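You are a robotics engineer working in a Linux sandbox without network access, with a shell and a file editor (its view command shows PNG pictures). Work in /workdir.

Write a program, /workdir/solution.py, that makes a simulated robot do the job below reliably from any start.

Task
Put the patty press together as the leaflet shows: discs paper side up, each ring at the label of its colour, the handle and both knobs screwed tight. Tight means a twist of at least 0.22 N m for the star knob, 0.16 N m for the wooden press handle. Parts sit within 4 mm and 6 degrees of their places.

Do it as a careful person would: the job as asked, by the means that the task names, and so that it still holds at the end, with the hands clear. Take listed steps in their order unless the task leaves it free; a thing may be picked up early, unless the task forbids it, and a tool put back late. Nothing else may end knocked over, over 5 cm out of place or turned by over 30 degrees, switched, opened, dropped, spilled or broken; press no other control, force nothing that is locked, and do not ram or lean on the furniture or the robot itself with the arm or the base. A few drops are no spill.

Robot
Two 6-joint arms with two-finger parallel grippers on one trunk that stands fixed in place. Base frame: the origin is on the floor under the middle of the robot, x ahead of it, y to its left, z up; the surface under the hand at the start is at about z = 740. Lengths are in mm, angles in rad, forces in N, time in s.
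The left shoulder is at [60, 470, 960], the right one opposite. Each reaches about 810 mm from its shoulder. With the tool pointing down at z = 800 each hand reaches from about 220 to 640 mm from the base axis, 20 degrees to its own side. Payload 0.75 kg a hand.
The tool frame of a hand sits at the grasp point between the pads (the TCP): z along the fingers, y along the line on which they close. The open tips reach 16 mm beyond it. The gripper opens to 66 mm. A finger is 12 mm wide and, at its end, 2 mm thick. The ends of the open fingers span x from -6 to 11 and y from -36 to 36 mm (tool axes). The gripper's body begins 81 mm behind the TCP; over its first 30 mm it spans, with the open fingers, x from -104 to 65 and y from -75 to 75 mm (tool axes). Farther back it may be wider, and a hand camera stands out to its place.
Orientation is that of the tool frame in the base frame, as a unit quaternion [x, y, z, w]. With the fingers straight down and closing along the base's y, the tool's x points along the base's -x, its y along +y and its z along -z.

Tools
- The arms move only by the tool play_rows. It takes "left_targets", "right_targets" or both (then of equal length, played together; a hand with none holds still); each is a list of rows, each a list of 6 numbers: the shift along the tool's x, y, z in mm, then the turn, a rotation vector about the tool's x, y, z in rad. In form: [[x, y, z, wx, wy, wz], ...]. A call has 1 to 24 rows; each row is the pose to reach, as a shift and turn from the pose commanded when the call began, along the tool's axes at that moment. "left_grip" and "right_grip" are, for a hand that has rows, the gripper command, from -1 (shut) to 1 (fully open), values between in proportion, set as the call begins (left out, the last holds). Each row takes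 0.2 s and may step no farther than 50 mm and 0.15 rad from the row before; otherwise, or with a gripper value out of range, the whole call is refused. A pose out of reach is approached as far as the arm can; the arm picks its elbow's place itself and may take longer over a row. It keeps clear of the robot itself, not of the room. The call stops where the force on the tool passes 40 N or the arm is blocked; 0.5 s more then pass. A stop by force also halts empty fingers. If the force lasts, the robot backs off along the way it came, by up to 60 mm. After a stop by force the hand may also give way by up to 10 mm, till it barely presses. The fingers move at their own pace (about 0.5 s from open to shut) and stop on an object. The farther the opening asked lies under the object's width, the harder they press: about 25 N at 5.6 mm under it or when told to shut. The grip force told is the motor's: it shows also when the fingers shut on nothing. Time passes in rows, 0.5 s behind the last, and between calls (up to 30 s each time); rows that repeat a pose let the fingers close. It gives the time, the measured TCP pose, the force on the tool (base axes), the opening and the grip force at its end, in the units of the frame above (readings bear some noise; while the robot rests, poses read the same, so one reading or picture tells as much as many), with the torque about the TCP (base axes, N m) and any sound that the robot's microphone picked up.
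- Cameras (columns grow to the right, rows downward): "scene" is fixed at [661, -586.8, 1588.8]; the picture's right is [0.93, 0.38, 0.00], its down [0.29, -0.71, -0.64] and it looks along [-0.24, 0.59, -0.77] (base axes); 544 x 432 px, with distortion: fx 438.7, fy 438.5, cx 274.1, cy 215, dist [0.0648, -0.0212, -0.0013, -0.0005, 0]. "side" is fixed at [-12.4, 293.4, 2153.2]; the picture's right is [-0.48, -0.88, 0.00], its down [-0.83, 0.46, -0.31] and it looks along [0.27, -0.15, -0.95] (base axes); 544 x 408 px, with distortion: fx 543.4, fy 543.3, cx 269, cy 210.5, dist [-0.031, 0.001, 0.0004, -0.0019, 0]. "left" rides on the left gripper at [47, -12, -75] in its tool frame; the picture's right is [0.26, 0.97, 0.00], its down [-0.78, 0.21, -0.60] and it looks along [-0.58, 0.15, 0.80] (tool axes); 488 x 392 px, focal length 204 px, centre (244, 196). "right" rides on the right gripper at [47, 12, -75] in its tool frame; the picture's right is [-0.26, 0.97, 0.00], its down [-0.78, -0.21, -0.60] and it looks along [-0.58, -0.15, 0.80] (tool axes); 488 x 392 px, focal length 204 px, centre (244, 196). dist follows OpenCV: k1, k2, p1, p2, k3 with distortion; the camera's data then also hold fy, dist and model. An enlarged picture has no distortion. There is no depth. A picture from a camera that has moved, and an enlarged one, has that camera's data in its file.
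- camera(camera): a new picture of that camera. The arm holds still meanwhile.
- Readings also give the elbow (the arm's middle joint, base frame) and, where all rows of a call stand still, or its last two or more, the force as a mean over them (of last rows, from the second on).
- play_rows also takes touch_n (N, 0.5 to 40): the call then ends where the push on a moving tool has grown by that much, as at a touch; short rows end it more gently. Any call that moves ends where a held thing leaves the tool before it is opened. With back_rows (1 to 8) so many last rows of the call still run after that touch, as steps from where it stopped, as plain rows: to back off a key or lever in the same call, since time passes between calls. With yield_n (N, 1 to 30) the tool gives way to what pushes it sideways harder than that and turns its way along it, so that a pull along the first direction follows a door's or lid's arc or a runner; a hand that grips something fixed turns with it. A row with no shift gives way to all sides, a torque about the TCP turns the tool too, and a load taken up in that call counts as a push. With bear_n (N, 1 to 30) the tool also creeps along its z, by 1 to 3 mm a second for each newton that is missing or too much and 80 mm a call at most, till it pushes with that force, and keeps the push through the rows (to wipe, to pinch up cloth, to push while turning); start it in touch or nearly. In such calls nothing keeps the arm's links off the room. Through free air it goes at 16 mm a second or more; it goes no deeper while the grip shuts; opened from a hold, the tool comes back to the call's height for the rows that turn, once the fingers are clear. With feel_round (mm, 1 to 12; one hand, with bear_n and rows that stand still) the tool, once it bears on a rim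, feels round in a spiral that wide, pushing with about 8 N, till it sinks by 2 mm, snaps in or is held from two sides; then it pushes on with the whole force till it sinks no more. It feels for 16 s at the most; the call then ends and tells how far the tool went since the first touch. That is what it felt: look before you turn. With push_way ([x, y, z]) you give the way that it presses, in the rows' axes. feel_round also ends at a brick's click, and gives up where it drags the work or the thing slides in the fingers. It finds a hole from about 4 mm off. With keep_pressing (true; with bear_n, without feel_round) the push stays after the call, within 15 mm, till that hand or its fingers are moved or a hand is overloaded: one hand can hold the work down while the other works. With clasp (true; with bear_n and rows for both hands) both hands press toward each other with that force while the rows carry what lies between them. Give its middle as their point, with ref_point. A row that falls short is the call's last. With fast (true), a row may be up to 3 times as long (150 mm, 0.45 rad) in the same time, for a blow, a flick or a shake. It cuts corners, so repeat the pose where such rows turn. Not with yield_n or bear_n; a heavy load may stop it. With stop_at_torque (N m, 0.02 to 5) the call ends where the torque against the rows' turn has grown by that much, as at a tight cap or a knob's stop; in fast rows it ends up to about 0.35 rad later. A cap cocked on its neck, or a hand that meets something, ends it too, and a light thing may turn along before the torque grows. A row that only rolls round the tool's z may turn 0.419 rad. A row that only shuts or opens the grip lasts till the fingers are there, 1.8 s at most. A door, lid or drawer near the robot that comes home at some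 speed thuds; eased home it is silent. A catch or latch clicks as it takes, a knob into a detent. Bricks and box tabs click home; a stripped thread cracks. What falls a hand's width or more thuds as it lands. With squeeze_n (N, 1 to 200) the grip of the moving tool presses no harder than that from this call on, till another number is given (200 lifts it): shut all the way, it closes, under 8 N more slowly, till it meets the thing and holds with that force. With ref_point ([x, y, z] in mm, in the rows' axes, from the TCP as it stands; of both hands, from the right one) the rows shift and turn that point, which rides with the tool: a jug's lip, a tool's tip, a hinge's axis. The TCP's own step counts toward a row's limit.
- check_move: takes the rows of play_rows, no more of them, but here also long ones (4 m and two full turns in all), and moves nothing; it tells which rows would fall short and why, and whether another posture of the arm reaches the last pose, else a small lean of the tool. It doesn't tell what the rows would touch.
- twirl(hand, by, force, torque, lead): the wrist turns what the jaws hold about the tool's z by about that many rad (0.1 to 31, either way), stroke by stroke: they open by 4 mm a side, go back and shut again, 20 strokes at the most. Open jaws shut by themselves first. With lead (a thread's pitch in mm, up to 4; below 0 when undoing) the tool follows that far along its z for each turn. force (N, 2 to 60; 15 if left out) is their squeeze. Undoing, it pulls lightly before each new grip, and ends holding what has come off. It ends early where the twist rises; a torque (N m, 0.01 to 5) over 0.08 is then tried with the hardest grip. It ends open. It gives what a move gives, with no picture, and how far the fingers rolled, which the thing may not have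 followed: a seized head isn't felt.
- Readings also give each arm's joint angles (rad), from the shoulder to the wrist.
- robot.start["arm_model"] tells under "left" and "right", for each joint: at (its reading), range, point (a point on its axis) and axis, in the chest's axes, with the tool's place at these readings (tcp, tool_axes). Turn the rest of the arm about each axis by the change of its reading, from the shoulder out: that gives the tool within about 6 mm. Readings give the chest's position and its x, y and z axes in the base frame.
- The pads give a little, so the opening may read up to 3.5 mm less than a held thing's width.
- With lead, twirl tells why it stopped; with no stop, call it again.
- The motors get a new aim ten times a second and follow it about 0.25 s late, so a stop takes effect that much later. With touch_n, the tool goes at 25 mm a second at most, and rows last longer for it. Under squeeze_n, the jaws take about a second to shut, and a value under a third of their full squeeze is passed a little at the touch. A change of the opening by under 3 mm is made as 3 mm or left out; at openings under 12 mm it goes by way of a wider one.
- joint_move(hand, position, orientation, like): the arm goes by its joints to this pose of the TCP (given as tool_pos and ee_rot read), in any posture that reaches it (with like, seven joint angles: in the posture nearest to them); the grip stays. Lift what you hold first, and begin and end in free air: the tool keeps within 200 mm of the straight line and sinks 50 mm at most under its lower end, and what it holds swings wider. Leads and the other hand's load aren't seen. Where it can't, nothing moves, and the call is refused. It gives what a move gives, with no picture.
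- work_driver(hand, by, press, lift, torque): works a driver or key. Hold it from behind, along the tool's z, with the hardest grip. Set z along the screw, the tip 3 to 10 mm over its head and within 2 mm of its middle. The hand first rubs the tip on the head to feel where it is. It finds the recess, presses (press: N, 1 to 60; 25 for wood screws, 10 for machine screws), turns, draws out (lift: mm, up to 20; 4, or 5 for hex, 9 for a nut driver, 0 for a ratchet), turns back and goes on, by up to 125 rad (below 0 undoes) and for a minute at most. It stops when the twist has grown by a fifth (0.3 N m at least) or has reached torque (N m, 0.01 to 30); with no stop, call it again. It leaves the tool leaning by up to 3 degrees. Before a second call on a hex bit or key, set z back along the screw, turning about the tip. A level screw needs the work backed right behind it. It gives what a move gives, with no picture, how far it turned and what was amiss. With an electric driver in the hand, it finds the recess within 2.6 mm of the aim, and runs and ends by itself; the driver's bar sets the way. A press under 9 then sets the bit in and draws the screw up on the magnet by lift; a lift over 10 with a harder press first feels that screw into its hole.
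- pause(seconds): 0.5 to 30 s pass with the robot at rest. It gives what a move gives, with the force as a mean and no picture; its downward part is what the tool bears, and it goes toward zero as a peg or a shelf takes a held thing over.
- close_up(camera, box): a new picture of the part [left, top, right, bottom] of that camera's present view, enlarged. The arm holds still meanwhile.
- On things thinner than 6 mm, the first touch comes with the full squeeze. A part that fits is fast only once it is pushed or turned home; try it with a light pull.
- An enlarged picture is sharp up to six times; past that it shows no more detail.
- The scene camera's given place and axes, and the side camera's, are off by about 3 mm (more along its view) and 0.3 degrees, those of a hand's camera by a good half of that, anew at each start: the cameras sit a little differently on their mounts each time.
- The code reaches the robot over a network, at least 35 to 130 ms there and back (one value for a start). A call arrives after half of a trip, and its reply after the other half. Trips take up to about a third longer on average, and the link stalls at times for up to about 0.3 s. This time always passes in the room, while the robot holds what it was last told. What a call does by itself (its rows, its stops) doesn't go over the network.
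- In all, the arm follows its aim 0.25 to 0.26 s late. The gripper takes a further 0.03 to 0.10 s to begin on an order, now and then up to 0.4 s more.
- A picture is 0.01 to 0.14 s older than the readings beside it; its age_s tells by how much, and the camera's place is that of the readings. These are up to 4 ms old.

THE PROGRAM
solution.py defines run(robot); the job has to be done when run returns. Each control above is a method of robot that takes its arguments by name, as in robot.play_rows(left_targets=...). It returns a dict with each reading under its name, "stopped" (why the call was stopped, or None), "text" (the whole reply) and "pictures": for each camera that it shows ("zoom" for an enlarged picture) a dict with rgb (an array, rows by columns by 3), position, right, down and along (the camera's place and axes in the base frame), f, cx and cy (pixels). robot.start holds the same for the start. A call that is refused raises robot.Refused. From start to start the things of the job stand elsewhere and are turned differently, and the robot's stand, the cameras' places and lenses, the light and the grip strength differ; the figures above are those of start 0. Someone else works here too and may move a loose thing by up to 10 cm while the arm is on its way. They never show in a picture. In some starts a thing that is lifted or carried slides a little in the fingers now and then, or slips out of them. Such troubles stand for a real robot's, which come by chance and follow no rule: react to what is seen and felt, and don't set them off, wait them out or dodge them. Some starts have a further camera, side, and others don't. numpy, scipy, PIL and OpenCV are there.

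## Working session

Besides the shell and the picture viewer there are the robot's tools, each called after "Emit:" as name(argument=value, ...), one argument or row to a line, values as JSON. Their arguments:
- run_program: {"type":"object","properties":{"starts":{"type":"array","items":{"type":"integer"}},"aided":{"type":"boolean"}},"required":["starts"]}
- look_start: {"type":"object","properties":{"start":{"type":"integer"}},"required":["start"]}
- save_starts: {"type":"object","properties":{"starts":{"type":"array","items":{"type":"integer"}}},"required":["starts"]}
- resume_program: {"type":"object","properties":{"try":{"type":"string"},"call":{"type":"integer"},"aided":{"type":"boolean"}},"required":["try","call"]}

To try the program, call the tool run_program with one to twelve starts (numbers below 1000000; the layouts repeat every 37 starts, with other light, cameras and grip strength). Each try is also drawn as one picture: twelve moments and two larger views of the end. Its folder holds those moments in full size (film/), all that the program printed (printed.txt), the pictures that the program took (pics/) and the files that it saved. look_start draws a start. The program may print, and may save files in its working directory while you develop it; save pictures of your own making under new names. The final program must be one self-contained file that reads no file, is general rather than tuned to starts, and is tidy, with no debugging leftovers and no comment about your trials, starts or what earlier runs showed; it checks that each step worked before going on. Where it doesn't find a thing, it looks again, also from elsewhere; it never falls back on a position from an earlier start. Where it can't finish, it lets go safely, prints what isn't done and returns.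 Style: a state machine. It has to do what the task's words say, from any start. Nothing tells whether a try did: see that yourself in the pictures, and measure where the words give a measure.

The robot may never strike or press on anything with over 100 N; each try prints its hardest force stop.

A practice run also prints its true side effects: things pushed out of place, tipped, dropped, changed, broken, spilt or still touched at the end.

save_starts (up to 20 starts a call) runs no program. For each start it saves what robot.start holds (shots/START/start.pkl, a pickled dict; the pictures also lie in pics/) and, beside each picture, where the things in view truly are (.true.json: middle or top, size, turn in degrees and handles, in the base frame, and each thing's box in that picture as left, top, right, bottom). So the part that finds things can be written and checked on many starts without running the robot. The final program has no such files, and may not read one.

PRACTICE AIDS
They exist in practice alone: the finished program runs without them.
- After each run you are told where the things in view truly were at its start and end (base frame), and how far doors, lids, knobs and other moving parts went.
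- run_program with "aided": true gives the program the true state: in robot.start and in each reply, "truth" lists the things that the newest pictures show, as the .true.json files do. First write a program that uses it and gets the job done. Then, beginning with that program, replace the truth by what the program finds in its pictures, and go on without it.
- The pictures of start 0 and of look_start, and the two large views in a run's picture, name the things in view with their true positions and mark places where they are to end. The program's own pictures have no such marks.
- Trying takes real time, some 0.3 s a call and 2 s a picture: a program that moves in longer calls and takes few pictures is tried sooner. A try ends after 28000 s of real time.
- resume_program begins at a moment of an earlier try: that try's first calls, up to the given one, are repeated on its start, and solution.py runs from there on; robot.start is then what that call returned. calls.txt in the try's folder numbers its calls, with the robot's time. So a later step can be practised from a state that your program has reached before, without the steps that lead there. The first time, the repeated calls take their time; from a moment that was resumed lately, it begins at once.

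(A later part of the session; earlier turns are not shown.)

```bash
cd /workdir && cat src/d_parts.py src/g_find.py
```

```text
# ---------------------------------------------------------------------------
# The parts, the leaflet and the gripper
# ---------------------------------------------------------------------------

TABLE = 740.0
REGION = np.array([(150, -700), (900, 700)])
PLATE, PIN_X, PIN_TOP, POST_X, POST_TOP = 14.0, 78.0, 4.6, 137.0, 100.0
TINTS = {"red": unit(np.array([2.0, -1, -1])), "yellow": unit(np.array([1.0, 0.4, -1.4])),
         "green": unit(np.array([-1.0, 1.4, -0.4]))}
LIGHTER = unit(np.ones(3))
LABEL_X, LABEL_Y = dict(zip(TINTS, (-PIN_X, 0.0, PIN_X))), -44.0


def base_shape():
    """Its origin is on the plate at the middle pin; x runs from the red label to the green one."""
    shape = Shape().box((-159.2, -55, -PLATE), (159.2, 39, 0)).rectangle(-159.2, 159.2, -55, 39, 0, spacing=4)
    for colour, x in LABEL_X.items():
        shape.rectangle(x - 28, x + 28, LABEL_Y - 9.2, LABEL_Y + 9.2, 0, tint=-TINTS[colour], spacing=2.5)
        shape.tube(0, 3.6, 0, PIN_TOP, x).circle(2.6, PIN_TOP, x, 12, weight=0.4).circle(3.6, 0, x, 16, weight=0.4)
    for x in (-POST_X, POST_X):
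        shape.tube(0, 4.9, 0, POST_TOP, x).flank(4.9, 3, 4.9, POST_TOP - 12, x, spacing=3)
        shape.circle(4.9, 0, x, 16, weight=0.5).circle(3.9, POST_TOP, x, 16, weight=0.5)
    return shape


def disc_shape():
    return (Shape().tube(0, 25, 0, 7.7).tube(0, 23.7, 0, 9).flank(25, 0, 25, 7.7)
            .circle(23.25, 9).circle(25, 7.7).circle(25, 0))


def ring_shape():
    return (Shape().tube(26, 29.5, 1, 25).tube(27, 29.5, 0, 26).flank(29.5, 0, 29.5, 26)
            .circle(29.5, 26).circle(29.5, 0).circle(27, 26).circle(26, 25).circle(26, 1))


def follower_shape():
    return (Shape().tube(0, 24.8, 0, 8.8).tube(0, 11.9, 0, 35).tube(0, 10.9, 0, 36)
            .flank(25, 1.2, 25, 9).flank(11.9, 11, 11.9, 35).circle(25, 9).circle(25, 1.2)
            .circle(11.9, 11, count=36).circle(11.9, 35, count=36).circle(10.9, 36, count=36))


def sleeve_shape():
    return (Shape().tube(5.65, 11, 0, 45.1).tube(6.65, 11, 0, 46).flank(11, 0, 11, 46).circle(11, 0, count=36)
            .circle(10.95, 46, count=36).circle(6.65, 46, count=36).circle(5.65, 45.1, count=36))


def spring_shape():
    """The wire ends on its x axis."""
    shape = Shape().tube(7.2, 8.9, 0, 26).flank(9.2, 1, 9.2, 26, weight=0.6).circle(9.2, 1.3, count=24, weight=0.6)
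    angle = -(np.arange(36)[:, None] + 0.5) * 10 * DEG
    out = np.hstack([np.cos(angle), np.sin(angle), 0 * angle])
    for radius, z in ((6.1, 28.7), (6.85, 29.8), (8.35, 29.8), (9.1, 28.7)):
        shape.edge(radius * out + (z + 0.5 * angle) * UP, np.cross(UP, out), out)
    return shape


def knob_shape():
    """A lobe lies on its x axis."""
    shape = Shape().tube(0, 16.2, 9, 20.8).tube(0, 13.6, 9, 24).tube(0, 8, 0, 9)
    angle = np.arange(72)[:, None] * 5 * DEG
    out = np.hstack([np.cos(angle), np.sin(angle), 0 * angle])
    for mean, wave, z in ((14.8, 1.2, 24), (17.6, 1.4, 20.8), (17.6, 1.4, 9)):
        radius = mean + wave * np.cos(6 * angle)
        shape.edge(radius * out + z * UP, unit(radius * np.cross(UP, out) - 6 * wave * np.sin(6 * angle) * out), out)
    return shape


def handle_shape():
    """Its origin is at the narrow end, where the thread is."""
    profile = [(13.12, 0), (13.15, 16.3), (17.17, 26.4), (18.2, 36.5), (16.2, 44.6), (9.0, 48.7)]
    shape = Shape().circle(5.2, 0, count=16).circle(*profile[0], count=36).circle(*profile[-1], count=24, weight=0.15)
    shape.circle(*profile[-2], count=36, weight=0.4).circle(*profile[-3], count=36, weight=0.2)
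    for low, high in zip(profile, profile[1:]):
        shape.flank(*low, *high, spacing=1.5)
        radii, heights = np.linspace(low, high, 4).T
        for k in range(3):
            shape.tube(0, radii[k:k + 2].min(), *heights[k:k + 2])
    return shape


def bar_shape():
    """It has a hole for each post, and a stud for the handle."""
    shape = Shape().box((-155, -17, 0), (155, 17, 12)).circle(6.25, 12, -POST_X, 36).circle(6.25, 12, POST_X, 36)
    shape.rectangle(-155, 155, -17, 17, 12).rectangle(-155, 155, -17, 17, 0, weight=0.5)
    return shape.tube(0, 4, 12, 24).flank(4, 12, 4, 23).circle(3.5, 24, count=16).circle(4, 12, count=16)


def leaflet_shape():
    """The sheet; its origin is the middle of its lower edge, and x points through it to the back."""
    shape = Shape().box((0, -210, 0), (2, 210, 297))
    for a, b, across in (((-210, 0), (210, 0), -UP), ((-210, 297), (210, 297), UP),
                         ((-210, 0), (-210, 297), -EY), ((210, 0), (210, 297), EY)):
        shape.line((0, *a), (0, *b), across, spacing=8, tint=-unit(np.array([2.0, 1, 0])))
    return shape


def fingertip_shape(width):
    """The edges by which the fingertips stand out in the hand's own camera."""
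    shape = Shape()
    for sign in (1, -1):
        near, far, outer, far_root, near_root = (
            (x, sign * (width / 2 + y), z) for x, y, z in
            ((8.3, -0.07, 15.7), (-1.56, -0.07, 15.7), (8.3, 1.65, 15.7), (-11.9, 2.75, -14), (14.2, 14.8, -14)))
        shape.line(near, far, UP - sign * EY, 0.8, tint=LIGHTER).line(near, outer, UP, 0.6, tint=LIGHTER)
        shape.line(far, far_root, -EX - sign * EY, 1.5, tint=LIGHTER)
        shape.line(outer, near_root, EX + sign * EY, 1.5, tint=LIGHTER)
    return shape


def finger_hulls(width):
    """Corners of the convex pieces of both fingers, in tool axes."""
    blade = [(8.6, -0.3, 16), (8.6, 2, 16), (-1.9, -0.3, 16), (-1.9, 2, 16),
             (-25.5, 6.2, -55), (21, 6, -50), (21.5, 27, -45), (-21, 27, -45), (-25.5, 27, -55)]
    root = [(x, y, z) for y in (5, 27) for x, z in
            ((20, -43), (26, -44), (30, -48), (31, -54), (26, -60), (26, -80), (-22, -80), (-22, -55))]
    return [(np.array(hull, float) + (0, width / 2, 0)) * (1, sign, 1) for hull in (blade, root) for sign in (1, -1)]


def finger_skin(width):
    """Points on the outer faces of the fingers, in tool axes."""
    z = np.r_[15.7:-30:-3.5, -34:-72:-7]
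    marks = (-50, -14, 15.7)
    low, high, thick = (np.interp(z, marks, ends) for ends in ((-25, -11.9, -1.6), (28, 14.2, 8.3), (27, 14.8, 1.7)))
    return np.array([(x0 + a * (x1 - x0), sign * (width / 2 + b * y), depth)
                     for depth, x0, x1, y in zip(z, low, high, thick) for sign in (1, -1)
                     for a, b in ((0, 0.3), (0, 1), (0.25, 1), (0.5, 1), (0.75, 1), (1, 1), (1, 0.3))])


GRIPPER_BODY = (Shape().box((-30, -77, -100), (30, 77, -72)).box((30, -34, -100), (67, 34, -71))
                .box((-111, -30, -152), (-30, 30, -94)).box((-38, -36, -240), (38, 36, -100)).skin(10.0))
WIDE_F, WIDE_SIZE = 204.1, np.array([488, 392])


def camera_mount(side):
    sign = 1 if side == "left" else -1
    along = unit(np.array([-0.5763, 0.153 * sign, 0.8027]))
    right = unit(np.cross(along, UP) * np.sign(np.cross(along, UP)[1]))
    return pose((47, -12 * sign, -75), np.stack([right, np.cross(along, right), along], 1))


@dataclass(eq=False)
class Kind:
    """A kind of part. Its origin is at its foot, and z is up when it stands as it does in the press."""
    name: str
    shape: Shape
    radius: float
    height: float
    rim: float              # height of the edges that stand out from above
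    grip: float             # height at which the pads take it
    width: float            # across the jaws
    looks: tuple            # ranges of brightness, warmth and greenness against the table
    yaws: tuple = (0.0,)    # turns about z that look different
    sure: float = 0.62      # support from which a fit in an enlarged picture is believed

    def __post_init__(self):
        self.skin = self.shape.skin(4.0)


STEEL = ((-0.6, 1.5), (0.1, 0.52), (-0.12, 0.08))
DISC = Kind("disc", disc_shape(), 25, 9, 9, 5.5, 50, ((-0.1, 0.9), (0.45, 1.2), (-0.12, 0.12)))
RINGS = {colour: Kind(colour + " ring", ring_shape(), 29.5, 26, 26, 17, 59, looks) for colour, looks in (
    ("red", ((-1.4, 0.2), (0.45, 2.2), (-1.2, -0.2))),
    ("yellow", ((-1.1, 0.5), (0.6, 2.2), (0.03, 0.6))),
    ("green", ((-1.4, 0.2), (-0.3, 0.45), (0.14, 0.9))))}
FOLLOWER = Kind("follower", follower_shape(), 25, 36, 9, 26, 24, STEEL)
SLEEVE = Kind("sleeve", sleeve_shape(), 11, 46, 46, 33, 22, ((-1.8, -0.2), (-0.2, 0.35), (-0.1, 0.1)))
BAR = Kind("bar", bar_shape(), 17, 24, 12, 6.5, 34, STEEL, tuple(np.arange(0, 180, 3) * DEG))
HANDLE = Kind("handle", handle_shape(), 18.2, 49, 37, 34, 36, ((-1.2, 0.3), (0.5, 1.5), (-0.25, 0.03)))
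SPRING = Kind("spring", spring_shape(), 9.3, 30, 29, 18, 18.5, ((-0.9, 1.0), (0.03, 0.45), (-0.1, 0.08)),
              tuple(np.arange(0, 360, 90) * DEG), 0.55)
KNOB = Kind("knob", knob_shape(), 19, 24, 21, 16, 33, ((-1.4, 0.0), (0.0, 0.42), (-0.1, 0.08)),
            tuple(np.arange(0, 60, 12) * DEG), 0.55)
BASE = Kind("base", base_shape(), 0, POST_TOP, 0, 0, 0, STEEL, tuple(np.arange(0, 360, 4) * DEG))

# ---------------------------------------------------------------------------
# Finding things in pictures
# ---------------------------------------------------------------------------

class Chart:
    """The directions of a picture's edges, laid flat on a level plane."""

    def __init__(self, picture, height, coarse=1.0):
        eye = picture.place[:3, 3]
        self.cell = coarse * (eye[2] - height) / 190
        reach = 1.7 * (eye[2] - height)
        self.origin = np.maximum(eye[:2] - reach, REGION[0])
        xs, ys = map(np.arange, self.origin, np.minimum(eye[:2] + reach, REGION[1]), [self.cell] * 2)
        pixels = picture.project(np.stack(np.broadcast_arrays(xs, ys[:, None], height), -1))
        flat = picture.sample(pixels, cv2.GaussianBlur(picture.smooth, (0, 0), 0.4 * coarse))
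        dx, dy = (cv2.Sobel(flat, cv2.CV_32F, *d, scale=0.125) for d in ((1, 0), (0, 1)))
        share = picture.shows(pixels, 2) / ((dx * dx + dy * dy).sum(2) + 25)
        self.fields = [cv2.GaussianBlur((f.sum(2) * share).astype(np.float32), (0, 0), 0.6)
                       for f in (dx * dx - dy * dy, 2 * dx * dy)]

    def match(self, points, tangents):
        """How well edge points, given from a middle, fit at each cell."""
        cells = np.round(points[:, :2] / self.cell).astype(int)
        half = np.abs(cells).max(0)
        angle = 2 * np.arctan2(tangents[:, 0], -tangents[:, 1])
        score = 0
        for field, part in zip(self.fields, (np.cos(angle), np.sin(angle))):
            kernel = np.zeros(2 * half[::-1] + 1, np.float32)
            np.add.at(kernel, tuple((cells + half).T[::-1]), part / len(cells))
            score = score + cv2.filter2D(field, -1, kernel, borderType=cv2.BORDER_CONSTANT)
        return score


chart_of = functools.lru_cache(maxsize=12)(Chart)


def guesses(picture, shape, rest, yaws, height, most, coarse, least):
    """Poses, rest shifted and turned by one of yaws, at which the edges near a height seem to be in the picture."""
    eye = apply(inv(rest), rest[:3, 3] + 3000 * UP)
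    rows = shape.edges(eye)
    rows = rows[~shape.hides(rows[:, :3], eye) & (np.abs(apply(rest, rows[:, :3])[:, 2] - height) < 5)]
    chart = chart_of(picture, height, coarse)
    poses = [upright((0, 0, 0), yaw) @ rest for yaw in yaws]
    scores = np.array([chart.match(apply(T, rows[:, :3]), rows[:, 3:6] @ T[:3, :3].T) for T in poses])
    best = scores.max(0)
    window = np.ones((2 * round(8 / chart.cell) + 1,) * 2)
    peaks = sorted(np.argwhere((best > least) & (best >= cv2.dilate(best, window))), key=lambda p: -best[tuple(p)])
    return [shifted(poses[scores[:, row, column].argmax()], (*(chart.origin + chart.cell * np.array([column, row])), 0))
            for row, column in peaks[:most]]


def search(pictures, shape, prior, starts=(), others=(), reach=12.0):
    """The best fit within about reach pixels of the unenlarged picture from any start."""
    starts = sweep(pictures[0], shape, list(starts) or [prior.T], reach * pictures[0].f / WIDE_F, others)
    return max((refine(pictures, shape, prior, T, others, 8.0) for T in [prior.T] + starts), key=lambda f: f.count)


def colours_in(picture, pixels):
    """Brightness, warmth and greenness against the table's, for an array of rows of pixels."""
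    red, green, blue = np.log((picture.sample(pixels) + 4) / picture.table).transpose(2, 0, 1)
    return np.stack([(red + green + blue) / 3, red - blue, green - (red + blue) / 2], -1)


def colours_at(picture, points, shape, T):
    """The colours at a shape's points, as far as they are in view."""
    pixels = picture.project(apply(T, points[~shape.hides(points, apply(inv(T), picture.place[:3, 3]))]))
    pixels = pixels[picture.shows(pixels)]
    return colours_in(picture, pixels[None])[0] if len(pixels) else np.full((1, 3), np.nan)


def is_table(colours):
    return (np.abs(colours) < (0.55, 0.13, 0.07)).all(-1)


class Leaflet:
    """The leaflet on its stand, found by votes for its pale margin."""

    SHAPE, SLANT = leaflet_shape(), pose((0, 0, TABLE + 5), rot(29.6 * DEG * EY))
    FRONT = Shape().box((-4, -220, 0), (-4, 220, 305)).skin(4.0)
    SKIN = np.vstack([FRONT, apply(inv(SLANT) @ upright((294, 0, 0), math.pi) @ SLANT, FRONT)])
    PLACES = np.stack(np.meshgrid(np.arange(440, 800, 8.0), np.arange(-360, 261, 12.0), 0.0), -1).reshape(-1, 3)
    YAWS = np.arange(-21, 22, 3) * DEG

    def __init__(self):
        self.votes, self.pictures, self.T = np.zeros((len(self.YAWS), len(self.PLACES))), [], None

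    def take_in(self, picture):
        red, _, blue = np.log(picture.smooth + 4).transpose(2, 0, 1)
        pale = 2 * red - blue
        rows = self.SHAPE.edges(None)[::3]
        for votes, yaw in zip(self.votes, self.YAWS):
            inner, outer = (picture.project(apply(upright((0, 0, 0), yaw) @ self.SLANT, rows[:, :3] + step * rows[:, 6:9])
                                            + self.PLACES[:, None]) for step in (-7, 9))
            rise = np.clip(picture.sample(inner, pale) - picture.sample(outer, pale), -0.35, 0.35)
            votes += (rise * (picture.shows(inner) & picture.shows(outer))).sum(1)
        self.pictures.append(picture)
        yaw, place = np.unravel_index(self.votes.argmax(), self.votes.shape)
        T = upright(self.PLACES[place], self.YAWS[yaw]) @ self.SLANT
        fit = refine(self.pictures, self.SHAPE, Fit(T, scatter(8, 2, 0.015, 0.04)))
        self.T = fit.T if self.votes.max() > 17 else None


class Ground:
    """The outline of the blue table top."""

    CELL = 6.0
    POINTS = np.stack(np.meshgrid(*map(np.arange, *REGION, (CELL, CELL)), TABLE, indexing="ij"), -1)[:, :, 0]

    def __init__(self):
        self.blue, self.outline = np.zeros(self.POINTS.shape[:2], np.uint8), None

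    def take_in(self, picture):
        eye, pixels = picture.place[:3, 3], picture.project(self.POINTS)
        near = norm(self.POINTS - eye, axis=-1) < 1.9 * (eye[2] - TABLE)
        self.blue |= near & picture.shows(pixels) & is_table(colours_in(picture, pixels))
        _, labels, stats, _ = cv2.connectedComponentsWithStats(cv2.morphologyEx(self.blue, cv2.MORPH_OPEN, np.ones((4, 4))))
        areas = np.r_[0, stats[1:, cv2.CC_STAT_AREA]]
        points = self.POINTS[areas[labels] > areas.max() / 6]
        if len(points):
            self.outline = cv2.convexHull(points[:, :2].astype(np.float32))[:, 0]

    def depth(self, point):
        """How far a point lies within the table's edge."""
        return cv2.pointPolygonTest(self.outline, (float(point[0]), float(point[1])), True)
```

```bash
cd /workdir && cat src/h_world.py src/i_plan.py
```

```text
# ---------------------------------------------------------------------------
# What is known of the table
# ---------------------------------------------------------------------------

@dataclass(eq=False)
class Thing:
    """A loose part; merit tells how well it was seen."""
    kind: Kind
    T: np.ndarray
    merit: float = 1.0

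    @property
    def middle(self):
        return apply(self.T, (0, 0, self.kind.height / 2))

    @property
    def stands(self):
        return self.T[2, 2] > 0.9

    def overlaps(self, other):
        a, b = (thing.T @ pose((0, 0, thing.kind.height / 2)) for thing in (self, other))
        spines = [apply(T, np.linspace(-140, 140, 29)[:, None] * EX * (thing.kind is BAR))[:, :2]
                  for T, thing in ((a, self), (b, other))]
        return norm(spines[0][:, None] - spines[1], axis=2).min() < max(0.8 * (self.kind.radius + other.kind.radius), 22)


def lying(kind):
    """The pose of a part on its side at the origin, for those that can lie."""
    rise = 8.5 * DEG if kind is HANDLE else 0.0
    height = 16.3 if kind is HANDLE else kind.radius
    return pose((0, 0, TABLE + height), rot((math.pi / 2 - rise) * EY)) @ pose((0, 0, -kind.height / 2))


def resting(thing):
    """The nearest pose in which a part rests on the table."""
    kind, T = thing.kind, thing.T
    if thing.stands:
        return upright((*T[:2, 3], TABLE), heading(T[:, 0]))
    return upright((*thing.middle[:2], 0), heading(T[:, 2])) @ lying(kind)


def rests(kind, fallen):
    """Ways in which a part may be met with: pose, turns about the vertical, height of its plainest edges."""
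    standing = (pose((0, 0, TABLE)), kind.yaws if kind in (BAR, KNOB) else (0.0,), TABLE + kind.rim)
    on_side = (lying(kind), np.arange(0, 360 if kind is HANDLE else 180, 15) * DEG, TABLE + kind.radius)
    if kind is HANDLE:
        return [on_side, standing]
    return [standing, on_side] if fallen and kind in (SLEEVE, SPRING) else [standing]


def on_table(picture, thing):
    """Whether the picture has the part's colour on it and the bare table round it."""
    kind, T = thing.kind, thing.T
    colour = np.median(colours_at(picture, kind.skin, kind.shape, T), axis=0)
    if not all(low < value < high for value, (low, high) in zip(colour, kind.looks)):
        return False
    shadow = apply(T, kind.skin)[:, :2]
    ways = np.array([level(angle)[:2] for angle in np.arange(0, 360, 10) * DEG])
    fringe = np.c_[shadow[(shadow @ ways.T).argmax(0)] + 7 * ways, np.full(len(ways), TABLE)]
    if kind is BAR:
        fringe = apply(T, [(x, y, 0) for x in range(-150, 151, 15) for y in (-24, 24)])
    return is_table(colours_at(picture, apply(inv(T), fringe), kind.shape, T)).mean() > 0.42


def sightings(picture, kinds, fallen):
    """The parts of these kinds that a wide picture shows on the table, best first."""
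    found = []
    for kind in kinds:
        coarse = 2.0 if kind is BAR else 1.0
        for rest, yaws, height in rests(kind, fallen):
            starts = guesses(picture, kind.shape, rest, yaws, height, 30, coarse, 0.2)
            for T in [T for T in starts if on_table(picture, Thing(kind, T))][:6]:
                fit = refine([picture], kind.shape, Fit(T, scatter(3, 2, 0.01, 0.08)), None, (), 4 * coarse)
                sharp = picture.f / norm(fit.T[:3, 3] - picture.place[:3, 3])
                thing = Thing(kind, fit.T, fit.support ** 3 * fit.shown * math.sqrt(sharp))
                if fit.support > 0.75 and fit.shown > 0.5 and on_table(picture, thing):
                    found.append(thing)
    return sorted(found, key=lambda thing: -thing.merit)


@dataclass(eq=False)
class Slot:
    """A place in the press. Heights are those of the part's foot over the plate."""
    name: str
    kind: Kind
    x: float
    entry: float            # where the part first meets what takes it
    seat: float             # where it ends
    twist: float = 0.0      # N m to which it is screwed
    filled: bool = False
    tight: bool = False
    tries: int = 0

    @property
    def done(self):
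        return self.filled and (self.tight or not self.twist)


def leaflet_steps():
    pins = [(f"at the {colour} label", x) for colour, x in LABEL_X.items()]
    posts = [("on the red side's post", -POST_X), ("on the green side's post", POST_X)]
    return ([Slot("disc " + where, DISC, x, PIN_TOP, 0) for where, x in pins]
            + [Slot(kind.name, kind, LABEL_X[colour], 9, 0) for colour, kind in RINGS.items()]
            + [Slot("follower " + where, FOLLOWER, x, 26, 9) for where, x in pins]
            + [Slot("sleeve " + where, SLEEVE, x, POST_TOP, 0) for where, x in posts]
            + [Slot("bar", BAR, 0, POST_TOP, 46), Slot("handle", HANDLE, 0, 70, 58, 0.3)]
            + [Slot("spring " + where, SPRING, x, POST_TOP, 58) for where, x in posts]
            + [Slot("knob " + where, KNOB, x, POST_TOP, 88, 0.4) for where, x in posts])


class Room:
    """A map of how high things stand, in several copies that are widened by growing margins."""

    CELL, MARGINS = 2.0, np.array([2, 4, 8, 14, 22])
    STAND_FRONT, STAND_TOP, NEIGHBOURS = 184.0, 840.0, 105.0

    def __init__(self, clouds, outline):
        self.size = ((REGION[1] - REGION[0]) / self.CELL).astype(int)
        heights = np.full(self.size, TABLE, np.float32)
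        points = np.vstack(clouds)
        np.maximum.at(heights, self.cells(points), points[:, 2])
        x, y = (low + self.CELL * np.arange(count) for low, count in zip(REGION[0], self.size))
        heights[x < self.STAND_FRONT] = self.STAND_TOP
        heights[:, (y < outline[:, 1].min() - self.NEIGHBOURS) | (y > outline[:, 1].max() + self.NEIGHBOURS)] = TABLE + 130
        self.maps = np.array([cv2.dilate(heights, cv2.getStructuringElement(cv2.MORPH_ELLIPSE, (m + 1, m + 1)))
                              for m in self.MARGINS.tolist()])

    def cells(self, points):
        return tuple(np.clip(np.round((points[:, :2] - REGION[0]) / self.CELL).astype(int), 0, self.size - 1).T)

    def clearance(self, points, upward=1.0):
        """The widest margin that all points keep: sideways, and by the share `upward` also above things."""
        rows, columns = self.cells(points)
        free = (points[:, 2] >= self.maps[:, rows, columns] + upward * self.MARGINS[:, None]).all(1)
        return int((self.MARGINS * free).max())


class World:
    def __init__(self, calibration):
        self.calibration, self.leaflet, self.ground = calibration, Leaflet(), Ground()
        self.things, self.slots, self.has_base = [], leaflet_steps(), False

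    def place_of(self, slot, height=None):
        return self.calibration.base @ pose((slot.x, 0, slot.seat if height is None else height))

    def assembled(self, without=None):
        return [(slot.kind, self.place_of(slot)) for slot in self.slots if slot.filled and slot is not without]

    def occluders(self, without=None):
        return [(kind.shape, T, 1.0) for kind, T in self.assembled(without)]

    def wanted(self):
        """The kinds of the parts that aren't in the press yet, one entry for each part."""
        return [slot.kind for slot in self.slots if not slot.filled]

    def missing(self):
        wanted = self.wanted()
        return [kind for kind in dict.fromkeys(wanted) if sum(t.kind is kind for t in self.things) < wanted.count(kind)]

    def room(self, without=None):
        solids = [(BASE, self.calibration.base)] + self.assembled(without)
        solids += [(thing.kind, thing.T) for thing in self.things if thing is not without]
        return Room([apply(T, kind.skin) for kind, T in solids] + [apply(self.leaflet.T, Leaflet.SKIN)],
                    self.ground.outline)

    def find_base(self, hand, picture):
        """Looks for the base all over a wide picture."""
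        fits, back = [], inv(self.calibration.base)
        for guess in guesses(picture, BASE.shape, pose((0, 0, TABLE + PLATE)), BASE.yaws, TABLE + PLATE, 8, 2.2, 0.15):
            for T in (guess, guess @ upright((0, -16, 0), math.pi)):
                others = [(shape, T @ back @ place, margin) for shape, place, margin in self.occluders()]
                prior = self.calibration.expect(hand, T, scatter(8, 0.2, 0.001, 0.06))
                fits.append(refine([picture], BASE.shape, prior, None, others, 10))
        best = max(fits, key=lambda fit: fit.support * fit.count, default=None)
        if best is None or best.support < 0.72 or best.count < 100:
            return False
        self.calibration.put_base(best.T, 10, 0.05)
        self.has_base = True
        return self.track_base(hand, [picture])

    def track_base(self, hand, pictures, others=()):
        """Corrects the calibration by the base, if the pictures show it near where it is expected."""
        prior = self.calibration.expect(hand, self.calibration.base, scatter(0.01, 0.2, 0.001, 0.0001), True)
        others, camera = self.occluders() + list(others), pictures[0].place
        if np.trace(prior.spread[3:, 3:]) > 0.03 ** 2:
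            starts = [turned(prior.T, roll * DEG * camera[:3, 2], camera[:3, 3]) for roll in (-6, -3, 0, 3, 6)]
            fit = search(pictures, BASE.shape, prior, starts, others, 30)
        else:
            fit = search(pictures, BASE.shape, prior, (), others, 10)
        if fit.support < (0.7 if fit.count > 80 else 0.88) or fit.count < 40:
            return False
        self.calibration.learn(hand, prior, fit, True)
        for picture in pictures:
            hand.placed(picture)
        return True

    def mask(self, picture):
        """Masks the press and the leaflet."""
        base = self.calibration.base
        picture.cover(apply(base, BASE.skin[BASE.skin[:, 2] <= 0]))
        for sign in (-1, 1):
            picture.cover(apply(base, [(sign * POST_X + x, y, z) for x in (-6, 6) for y in (-6, 6) for z in (0, POST_TOP)]))
        for kind, T in self.assembled():
            picture.cover(apply(T, kind.skin))
        if self.leaflet.T is not None:
            picture.cover(apply(self.leaflet.T, Leaflet.SHAPE.edges(None)[:, :3]))

    def scan(self, hand, picture, fallen=False):
        """Brings the list of loose parts up to date with a wide picture that the hand has just taken."""
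        self.mask(picture)
        self.things = [thing for thing in self.things if not is_gone(picture, thing)]
        seen, met = sightings(picture, dict.fromkeys(self.wanted()), fallen), []
        for new in seen:
            if any(new.overlaps(thing) for thing in met):
                continue
            met.append(new)
            known = [thing for thing in self.things if thing.overlaps(new)]
            if len(known) == 1 and known[0].kind is new.kind and known[0].stands == new.stands:
                if new.merit > 0.8 * known[0].merit or norm(new.middle - known[0].middle) > 15:
                    known[0].T, known[0].merit = resting(new), new.merit
                continue
            new = confirmed(hand, new, [rival for rival in seen if rival.overlaps(new)])
            if new is not None:
                self.things = [thing for thing in self.things if not thing.overlaps(new)] + [new]


def is_gone(picture, thing):
    """Whether a picture has the bare table where a part was."""
    if picture.shows(picture.project(apply(thing.T, thing.kind.skin))).mean() < 0.8:
        return False
    colours = colours_at(picture, thing.kind.skin, thing.kind.shape, thing.T)
    return (is_table(colours) & (colours[:, 0] > -0.35)).mean() > 0.85


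def confirmed(hand, thing, rivals):
    """The one of some overlapping sightings that an enlarged picture bears out, if any."""
    picture = hand.look_closely(thing.kind, thing.T)
    fits = [(search([picture], rival.kind.shape, Fit(rival.T, scatter(4, 3, 0.015, 0.15)), spins(rival.kind, rival.T), (), 4),
             rival) for rival in rivals[:4]]
    fit, best = max(fits, key=lambda pair: pair[0].support * pair[0].shown ** 0.5 / pair[1].kind.sure)
    if fit.support < (0.85 if best.kind is BAR else best.kind.sure):
        return None
    return Thing(best.kind, resting(Thing(best.kind, fit.T)), best.merit)


def spins(kind, T):
    """The turns of a part about its axis that a search has to try."""
    return [T] if kind is BAR else [T @ upright((0, 0, 0), yaw) for yaw in kind.yaws]

# ---------------------------------------------------------------------------
# Planning: which hand takes a part, how it leans, and where the part is set down between
# ---------------------------------------------------------------------------

LEANS = (0, 8, 16, 23, 30, 36, 42, 48, 53, 58, 70, 82, 95, 110, 122, -15, -30, -40, -55, -70, -82, -95, -110, -122)
SPIN = 15 * DEG
RELAY_COST = 3.0


def pad_of(kind):
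    """The point of the tool that comes to lie on a part's axis."""
    depth = {DISC: 3.5, BAR: 4.5}.get(kind, 8.0)
    return np.array([3.4 - 0.2 * depth, 0, 15.7 - depth])


def grasp(kind, lean):
    """The tool's pose on a part, in the part's axes; lean is in degrees."""
    R, pad = pointing(0, lean * DEG), pad_of(kind)
    tips = (np.array([(-1.6, 0, 15.7), (8.3, 0, 15.7)]) - pad) @ R[2]
    return pose(max(kind.grip, 1.5 - tips.min()) * UP - R @ pad, R)


def opening(kind):
    return min(OPEN, kind.width + 18)


@functools.cache
def fingers(kind):
    return finger_skin(opening(kind))


@dataclass
class Way:
    """A pose of a hand on a part."""
    hand: Hand
    lean: float
    tool: np.ndarray
    cost: float


def cost_of(hand, kind, tool, room, lift):
    """How awkward a pose of the tool is, and that pose raised by lift; infinite if it won't do."""
    if tool[2, 2] > -0.5:
        return math.inf
    postures = [hand.angles_for(T) for T in (tool, shifted(tool, lift * UP))]
    slack = min(map(hand.link.slack, postures))
    if slack < 0.08:
        return math.inf
    body, tips = room.clearance(apply(tool, GRIPPER_BODY)), room.clearance(apply(tool, fingers(kind)), 0)
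    if body < 4 or tips < 2:
        return math.inf
    lean, (_, _, _, twist, _, roll) = math.acos(-tool[2, 2]), np.abs(postures[0])
    return (10 * max(0, 0.3 - slack) + 8 / body + 5 / tips - 0.6
            + 1.6 * lean ** 2 + 0.3 * twist + 0.1 * roll ** 2)


def spins_for(kind, T, free):
    """Turns about a part's axis from which it may be held; free, where the part's own turn is still open."""
    if T[2, 2] < 0.7:
        down = heading(-T[2, :3])
        return np.array([down, down + math.pi])
    if kind is BAR:
        return np.array([0, math.pi])
    if kind is KNOB and not free:
        return np.arange(6) * 60 * DEG
    return np.arange(24) * SPIN - heading(T[:, 0])


def costs_round(hand, kind, T, lean, spins, room, lift):
    tools = [T @ upright((0, 0, 0), spin) @ grasp(kind, lean) for spin in spins]
    return tools, np.array([cost_of(hand, kind, tool, room, lift) for tool in tools])


def ways(hands, kind, T, room, free=False, lift=45.0, turning=False, only=None):
    """The best way to hold a part at T for each hand and lean; if turning, with room to turn it clockwise."""
    found = {}
    for hand in hands:
        if norm(T[:3, 3] - hand.link.shoulder) > 810:
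            continue
        for lean in LEANS:
            if (only is not None and (hand, lean) not in only) or (T[2, 2] > 0.95 and abs(lean) > 60):
                continue
            tools, costs = costs_round(hand, kind, T, lean, spins_for(kind, T, free), room, lift)
            if turning:
                costs = np.max([np.roll(costs, k) for k in range(4)], axis=0)
            if np.isfinite(costs.min()):
                found[hand, lean] = Way(hand, lean, tools[costs.argmin()], costs.min())
    return found


@dataclass
class Move:
    """A pick and a put; spot is the part's pose on the table, or None if it goes into the press."""
    pick: Way = None
    put: Way = None
    spot: np.ndarray = None
    cost: float = math.inf


def joined(picks, puts, spot=None):
    moves = [Move(way, puts[key], spot, way.cost + puts[key].cost) for key, way in picks.items() if key in puts]
    return min(moves, key=lambda move: move.cost, default=Move())


def free_spots(world, room, kind, reachers):
    """Points of the table with room for a part, the roomy ones that are handy for two hands first."""
    low, high = world.ground.outline.min(0), world.ground.outline.max(0)
    rim = np.array([level(angle) for angle in np.arange(0, 2 * math.pi, 0.15)])
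    spots = []
    for x in np.arange(low[0], high[0], 10.0):
        for y in np.arange(low[1], high[1], 10.0):
            spot = np.array([x, y, TABLE])
            reach = [norm(spot - hand.link.shoulder) for hand in reachers]
            if max(reach) < 760 and world.ground.depth(spot) > kind.radius / 2 + 18 and room.clearance(spot[None], 0) >= 22:
                margin = room.clearance(spot + max(kind.radius, 22) * rim, 0)
                if margin >= 4:
                    spots.append((sum(max(0, r - 560) ** 2 for r in reach) + 1e5 / margin
                                  + 20 * norm(spot - world.calibration.base[:3, 3]), x, y))
    kept = []
    for _, x, y in sorted(spots):
        if all(math.hypot(x - other[0], y - other[1]) > 35 for other in kept):
            kept.append(np.array([x, y, 0]))
    return kept


def plan_move(world, hands, thing, slot):
    """The next move that brings a part to its slot: straight there, or by way of the table."""
    kind, room, place = thing.kind, world.room(thing), world.place_of(slot)
    picks = ways(hands, kind, thing.T, room)
    puts = ways(hands, kind, place, room, True, slot.entry - slot.seat + 30, slot.twist > 0)
    best = joined(picks, puts)
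    if not picks or not puts or kind is BAR:
        return best
    cheapest = [min(found.values(), key=lambda way: way.cost) for found in (picks, puts)]
    least = sum(way.cost for way in cheapest) + RELAY_COST
    spots = free_spots(world, room, kind, [way.hand for way in cheapest]) if best.cost > least else []
    for count, spot in enumerate(spots[:30]):
        if count >= 6 and np.isfinite(best.cost):
            break
        T = pose(spot + TABLE * UP)
        there = ways(hands, kind, T, room, True, only={*picks, *puts})
        move = joined(picks, there, T)
        move.cost += joined(there, puts).cost + RELAY_COST
        best = min(best, move, key=lambda m: m.cost)
    return best if np.isfinite(best.cost) or thing.stands else plan_turn(hands, kind, picks, spots, room)


def plan_turn(hands, kind, picks, spots, room):
    """A move that lays a lying part down anew, so that it can be stood up from there."""
    best = Move()
    for count, spot in enumerate(spots[:30]):
        if count >= 3 and np.isfinite(best.cost):
            break
        standing = ways(hands, kind, pose(spot + TABLE * UP), room, True)
        for yaw in np.arange(0, 360, 30) * DEG:
            T = upright(spot, yaw) @ lying(kind)
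            there = ways(hands, kind, T, room, only={*picks, *standing})
            move = joined(picks, there, T)
            move.cost += joined(there, standing).cost
            best = min(best, move, key=lambda m: m.cost)
    return best


def plan_strokes(hand, kind, T, room):
    """Cost, lean, first turn of the tool about a standing part, and span of the strokes that screw it down best."""
    spins, best = np.arange(0, 2 * math.pi - 0.01, SPIN), (math.inf, None, 0, 0)
    for lean in [lean for lean in LEANS if 0 <= lean <= 50]:
        tools, costs = costs_round(hand, kind, upright(T[:3, 3]), lean, spins, room, 5.0)
        rolls = [hand.angles_for(tool)[5] for tool in tools]
        for first in range(len(spins)):
            worst = costs[first]
            for count in range(1, 17):
                worst = max(worst, costs[first - count])
                if not np.isfinite(worst) or abs(rolls[first - count] - rolls[first - count + 1]) > 1:
                    break
                if count >= 4:
                    best = min(best, (worst + 16 / count, lean, spins[first], count * SPIN), key=lambda b: b[0])
    return best


def viewpoints(hand, point, room, distance=190.0):
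    """Poses from which the hand's camera has a clear view of a point, the handiest first."""
    found = []
    for lean in (0, 15, 30, 45):
        for turn in (0, -0.6, 0.6, -1.2, 1.2):
            R = pointing(heading(point - hand.link.shoulder) + turn, lean * DEG)
            tool = pose(point - R @ (hand.mount[:3, 3] + distance * np.array([-0.25, 0, 0.97])), R)
            gripper = apply(tool, np.vstack([GRIPPER_BODY, finger_skin(OPEN)]))
            if hand.link.slack(hand.angles_for(tool)) > 0.12 and room.clearance(gripper) >= 14:
                found.append((lean + 25 * abs(turn), tool))
    return [tool for _, tool in sorted(found, key=lambda f: f[0])]


def regrasp(kind, T, way):
    """The grasp with a way's lean on a part at T that is turned most like the way's."""
    tools = [T @ upright((0, 0, 0), spin) @ grasp(kind, way.lean) for spin in spins_for(kind, T, False)]
    return min(tools, key=lambda tool: apart(tool, way.tool)[1])


def hover_over(tool, room, points, height=65.0):
    """A pose straight over a tool's pose, and one beside that from which the camera looks down on it."""
    back = max(0.0, -tool[2, 0] - 0.25) * 1.4 * height * level(heading(tool[:, 2]))
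    for up in np.arange(height, height + 130, 10):
        over, beside = shifted(tool, up * UP), shifted(tool, up * UP - back)
        if room.clearance(apply(beside, points)) >= 8:
            return over, beside
    return (shifted(tool, height * UP),) * 2


def route(hand, target, room, points):
    """Postures that take the hand to target with points (tool axes) well over all that stands between."""
    start, best, widest = hand.T, None, 2
    for draw_in in (0, 120):
        for height in np.arange(min(start[2, 3], target[2, 3]), 1100, 20):
            stops = [shifted(T, max(0, height - T[2, 3]) * UP) for T in (start, target)]
            if draw_in:
                middle = hand.pose_at(np.mean([hand.angles_for(T) for T in stops], axis=0))
                stops.insert(1, shifted(middle, draw_in * level(heading(hand.link.shoulder - middle[:3, 3]))))
            if min(hand.link.slack(hand.angles_for(T)) for T in stops) < -0.02:
                continue
            margin = 22
            for q in (q for pair in zip(stops, stops[1:]) for q in hand.arc(*pair, 14.0)):
                cloud = apply(hand.pose_at(q), points)
                margin = min(margin, room.clearance(cloud) if cloud[:, 2].min() > TABLE + 50 else 0)
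                if margin <= widest:
                    break
            if margin > widest:
                best, widest = stops, margin
            if widest >= 14:
                break
        if widest >= 14:
            break
    if best is None:
        raise Trouble("there is no clear way for the " + hand.side + " hand")
    return (hand.line(start, best[0]) + [q for pair in zip(best, best[1:]) for q in hand.arc(*pair)]
            + hand.line(best[-1], target))
```

```bash
cd /workdir && cat exp/lg.py exp/mv.py exp/t43.py brief tmp/stop.py; ls runs | tail -30
```

```text
from dev import *
KINDS={k.name:k for k in [DISC,*RINGS.values(),FOLLOWER,SLEEVE,BAR,HANDLE,SPRING,KNOB,BASE]}
class Log:
    def __init__(s,run):
        s.d=pickle.load(open(f'runs/{run}/log.pkl','rb')); s.pics=s.d['pics']; s.fits=s.d['fits']; s.run=run
    def pic(s,i,place=None):
        e=s.pics[i]; d=dict(e['data']); d['rgb']=cv2.imdecode(d['rgb'],1); p=Picture(d,e['mount'])
        for h in finger_hulls(e['width']): p.cover(h)
        p.place=e['T']@e['mount'] if place is None else place; return p
    def fit(s,k):
        f=s.fits[k]; return [s.pic(*x) for x in f['pics']],KINDS[f['kind']],Fit(*f['prior']),[(KINDS[n].shape,T,m) for n,T,m in f['others']],f
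    def drawfit(s,k,scale=1,which=None):
        ps,kind,prior,others,f=s.fit(k); return [draw(p,[(kind.shape,f['T'],others)],scale) for p in ps]
    def job(s,n):
        ns={}; src=open('exp/spy.py').read(); g=globals(); exec(src[src.index('def dump'):src.index('SNAPS={}')].replace('for k in KINDS','for k in KINDS.values()'),g)
        class R: start=s.d['start']
        job=Job(R); name,d=pickle.loads(s.d['snaps'][n]); restore(job,d); return job
if __name__=='__main__':
    ims=[];names=[]
    for a in sys.argv[1:]:
        if '_' in a: L=Log(a); continue
        if a[0]=='p': ims.append(draw(L.pic(int(a[1:])),[],1)); names.append(a+' '+L.pics[int(a[1:])]['tag'])
        else:
            for im in L.drawfit(int(a)): ims.append(im); names.append('%s %s %s %.2f'%(L.run[4:],a,L.fits[int(a)]['by'],L.fits[int(a)]['support']))
    montage(ims,'tmp/m.png',3 if len(ims)<10 else 4,1 if len(ims)<10 else .75,names)
from lg import *
np.set_printoptions(precision=1,suppress=True,linewidth=220,sign=' ')
L=Log(sys.argv[1]); a,b=map(int,sys.argv[2:4]); links={s:Linkage(L.d['start'],s) for s in('left','right')}
f=lambda v:' '.join('%6.1f'%x for x in v)
for m in L.d['moves']:
    if a<=m['n']<=b:
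        k=links[m['side']]; c=m['commands']
        print(m['n'],(m['by2']+'/'+m['by'])[:12].ljust(12),len(c),'dc',f((c[-1]-m['c0'])*1e3),'|dq',f((m['q']-m['q0'])*1e3),'|c-q',f((c[-1]-m['q'])*1e3),'|dp',f(change(k.forward(m['q0']),k.forward(m['q']))[:3]))
print(m['q'])
from lg import *
import glob,collections
np.set_printoptions(precision=2,suppress=True)
E=collections.defaultdict(list); V=collections.defaultdict(list)
def truth(e,kind,m):
    c=[t for t in (e['truth'] or []) if all(w in t['name'].split() for w in kind.name.split())]
    return min(c,key=lambda t:norm(np.array(t['centre'])-m))['centre'] if c else None
for r in sys.argv[1:]:
  for d in sorted(glob.glob('runs/'+r+'*')):
    L=Log(d[5:]); F=L.fits
    for a,b in zip(F,F[1:]):
        if a['by']=='see_held' and b['by']=='track_base' and len(b['pics'])==2 and b['support']>.7:
            e=L.pics[a['pics'][0][0]]; kind=KINDS[a['kind']]
            cam=b['pics'][1][1]; held=cam@inv(a['pics'][0][1])@a['T']; base=b['T']
            mh=apply(held,(0,0,kind.height/2)); mb=apply(base,(0,-8,43))
            th,tb=truth(e,kind,mh),truth(e,BASE,mb)
            if th is None or tb is None: continue
            tbd=[t for t in e['truth'] if 'base' in t['name']][0]
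            err=apply(inv(base),mh)-(0,-8,43)-(np.array(th)-tb)@upright((0,0,0),heading(e['base'][:,0]))[:3,:3]
            err=e['base'][:3,:3]@err
            v=held[:3,3]-cam[:3,3]; u=level(heading(v)); E[kind.name.split()[-1]].append([err@u,err@np.cross(UP,u),err[2],math.degrees(math.acos(-unit(v)[2]))])
        if a['by']=='track_base' and b['by']=='locate' and L.pics[b['pics'][0][0]]['tag'].startswith('verify'):
            kind=KINDS[b['kind']]; v=b['T'][:3,3]-b['pics'][0][1][:3,3]; u=level(heading(v)); err=b['T'][:3,3]-b['prior'][0][:3,3]
            V[kind.name.split()[-1]].append([err@u,err@np.cross(UP,u),err[2],math.degrees(math.acos(-unit(v)[2]))])
for D in (E,V):
    for k,v in D.items(): v=np.array(v); print(k,len(v),v.mean(0),v.std(0))
    print()
v=np.array(E['disc']); print(v[np.argsort(v[:,3])][::2])
#!/bin/bash
# brief RUN... : troubles and last lines
cd /workdir; for r in "$@"; do for d in runs/${r}*; do echo "== $d"; grep -n -B${B:-3} "TROUBLE\|Traceback\|STOP\|SOUND" $d/notes.txt | cut -c1-170 | tail -${N:-24}; tail -1 $d/notes.txt; done; done
STOP=lambda job,name:name in('verify','recover')
015_start0
015_start1
015_start7
016_start1
016_start7
016_start9
017_start0
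018_start0
018_start1
019_start0
020_start0
021_start0
022_start0
022_start1
022_start2
022_start3
022_start7
022_start8
023_start0
023_start7
024_start0
024_start7
025_start7
026_start0
026_start1
026_start2
026_start3
026_start7
026_start8
027_start7
```

```bash
cd /workdir && cat runs/027_start7/notes.txt | cut -c1-200 | tail -50; ./py exp/mv.py 027_start7 0 10000 | tail -40
```

```text
[132] insert disc at the  t=0 cpu=0 real=102
      come_down_to 6 calls [-1.5  0.6 -1.5  0.1  0.5 -0. ]
   fit0 see_held disc sup 1.00 n 154 [ 0.  -0.  -0.   0.1 -0.  -0. ]
      held [ 5.5  0.  18.2] w 49.0 err [ 0.1 -1.3  0.7] tilt 1
   fit1 track_base base sup 0.97 n 178 [ 0.4 -0.8 -0.4 -0.1  0.1 -0. ]
      base err [ 1. -3.  0.] tilt 0 | held err [ 0.1 -1.   2. ] tilt 1
      lower 7 calls [-0.1  0.1 -3.7  0.1  0.2 -0.1] [0.1 0.1 3.7] 0.2 0.7 0.3 0.5 0.9 0.1 0.1 
   TROUBLE the hand is held up
[152] recover disc at the  t=163 cpu=1 real=119
132 glide/anchor 1 dc   -1.8   14.7   -5.4    2.8   -3.7   -2.6 |dq    0.3   -0.1   -2.9    0.2   -6.8    0.1 |c-q   -2.0   -8.5   -9.8    2.8   -4.6   -2.6 |dp    1.5   -1.5    1.6
133 glide/anchor 1 dc   -1.7   20.2   -3.3    5.0  -17.0   -9.0 |dq   -0.1   19.6   -0.1   -0.0  -14.0   -0.0 |c-q   -3.6   -7.9  -13.0    7.9   -7.5  -11.6 |dp    0.2   -0.3  -11.0
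134 glide/anchor 1 dc    0.0    0.0   10.8    0.0    0.0    0.0 |dq   -1.2    0.4    1.9    6.7   -4.9   -4.9 |c-q   -2.3   -8.4   -4.1    1.2   -2.6   -6.6 |dp    0.4   -0.1   -0.6
135 glide/anchor 1 dc    0.0   24.5   13.5    2.0  -37.9   -3.0 |dq   -0.6   23.2   11.4    0.3  -33.5   -0.1 |c-q   -1.7   -7.0   -2.1    3.0   -7.1   -9.6 |dp   -0.3   -0.2  -15.9
136 glide/anchor 1 dc    0.0   26.8    9.3    2.2  -36.0   -3.1 |dq    0.0   27.7    7.1   -0.0  -34.8   -0.0 |c-q   -1.8   -7.9    0.1    5.2   -8.2  -12.7 |dp    0.2   -0.3  -17.1
137 glide/anchor 1 dc    0.0   29.0    5.1    2.3  -34.0   -3.1 |dq   -0.2   28.4    5.5   12.0  -34.7  -17.9 |c-q   -1.5   -7.3   -0.4   -4.6   -7.5    2.1 |dp    1.2    0.8  -16.9
140 steer/anchor 1 dc   -0.9    3.5    0.4   -0.0   -1.4   -1.1 |dq    0.1    5.0    1.9   -4.9   -4.1    0.0 |c-q   -2.5   -8.9   -1.9    0.3   -4.8    1.0 |dp   -0.9    0.1   -3.5
141 steer/anchor 1 dc   -0.2    3.5    0.3    0.1   -4.0   -0.6 |dq   -0.1    3.7   -0.4    0.1   -0.1    0.1 |c-q   -2.7   -9.0   -1.3    0.4   -8.7    0.4 |dp   -0.4    0.4   -2.1
142 steer/anchor 1 dc   -0.2    3.6    0.2    0.2   -6.0   -0.6 |dq    0.1    1.8    0.7   -0.0   -4.8    0.0 |c-q   -3.0   -7.2   -1.8    0.6   -9.8   -0.2 |dp    0.3   -0.2   -1.0
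143 steer/anchor 1 dc   -0.2    3.6    0.2    0.2   -4.6   -0.5 |dq   -0.4    4.8   -0.4   -0.1   -2.9   -0.1 |c-q   -2.8   -8.5   -1.1    0.8  -11.5   -0.7 |dp   -0.3   -0.0   -2.6
144 steer/anchor 1 dc    0.0    3.6    0.1    0.3   -5.2   -0.3 |dq    0.1    6.7   -0.2    0.1   -4.1    0.0 |c-q   -2.9  -11.5   -0.8    1.1  -12.6   -1.0 |dp   -0.2    0.3   -3.7
145 steer/anchor 1 dc    0.0    3.7    0.0    0.3   -6.7   -0.4 |dq   -0.1    0.1    0.0    1.8   -5.0   -0.1 |c-q   -2.8   -7.9   -0.8   -0.3  -14.3   -1.3 |dp    0.7   -0.6    0.3
146 steer/anchor 1 dc   -0.0    3.7    0.0    0.3   -3.2   -0.4 |dq   -0.0    0.1    0.0    0.1   -0.0   -0.0 |c-q   -2.8   -4.4   -0.8   -0.1  -17.5   -1.7 |dp   -0.0    0.0   -0.1
147 insert/ancho 1 dc    2.8  -18.7   -6.3    0.3   14.7    1.7 |dq   -0.0    0.1    0.3   -0.1    3.3   -0.0 |c-q    0.0  -23.3   -7.5    0.2   -6.1    0.0 |dp   -0.5    0.6   -0.4
148 glide/anchor 1 dc    0.0  -14.8   -5.4   -2.8    3.7    2.6 |dq   -0.1   -0.1   -0.4    0.0   -0.3    0.0 |c-q    0.1  -37.9  -12.5   -2.6   -2.0    2.6 |dp    0.1   -0.2    0.2
149 glide/anchor 1 dc    0.0  -34.1   -2.9   -2.7   36.9    3.7 |dq    0.5  -27.0   -8.3   -1.8   37.2    0.0 |c-q   -0.4  -45.0   -7.0   -3.6   -2.3    6.3 |dp    0.4   -0.2   16.8
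150 glide/anchor 1 dc    0.0   -4.1   -0.2   -4.0    3.8    7.5 |dq   -0.5   -7.6   -0.7   -2.2    1.7    6.9 |c-q    0.1  -41.4   -6.5   -5.4   -0.2    6.9 |dp    0.3   -1.3    4.8
151 step_through 1 dc   -0.1   18.3   -0.7    5.5   -2.6   -6.9 |dq   -0.1   -1.1    2.5    2.1   -4.9    0.1 |c-q    0.1  -22.1   -9.7   -1.9    2.1   -0.1 |dp    0.4   -0.1    0.1
[-0.9  0.9  1.1  0.   0.8 -0.1]
```

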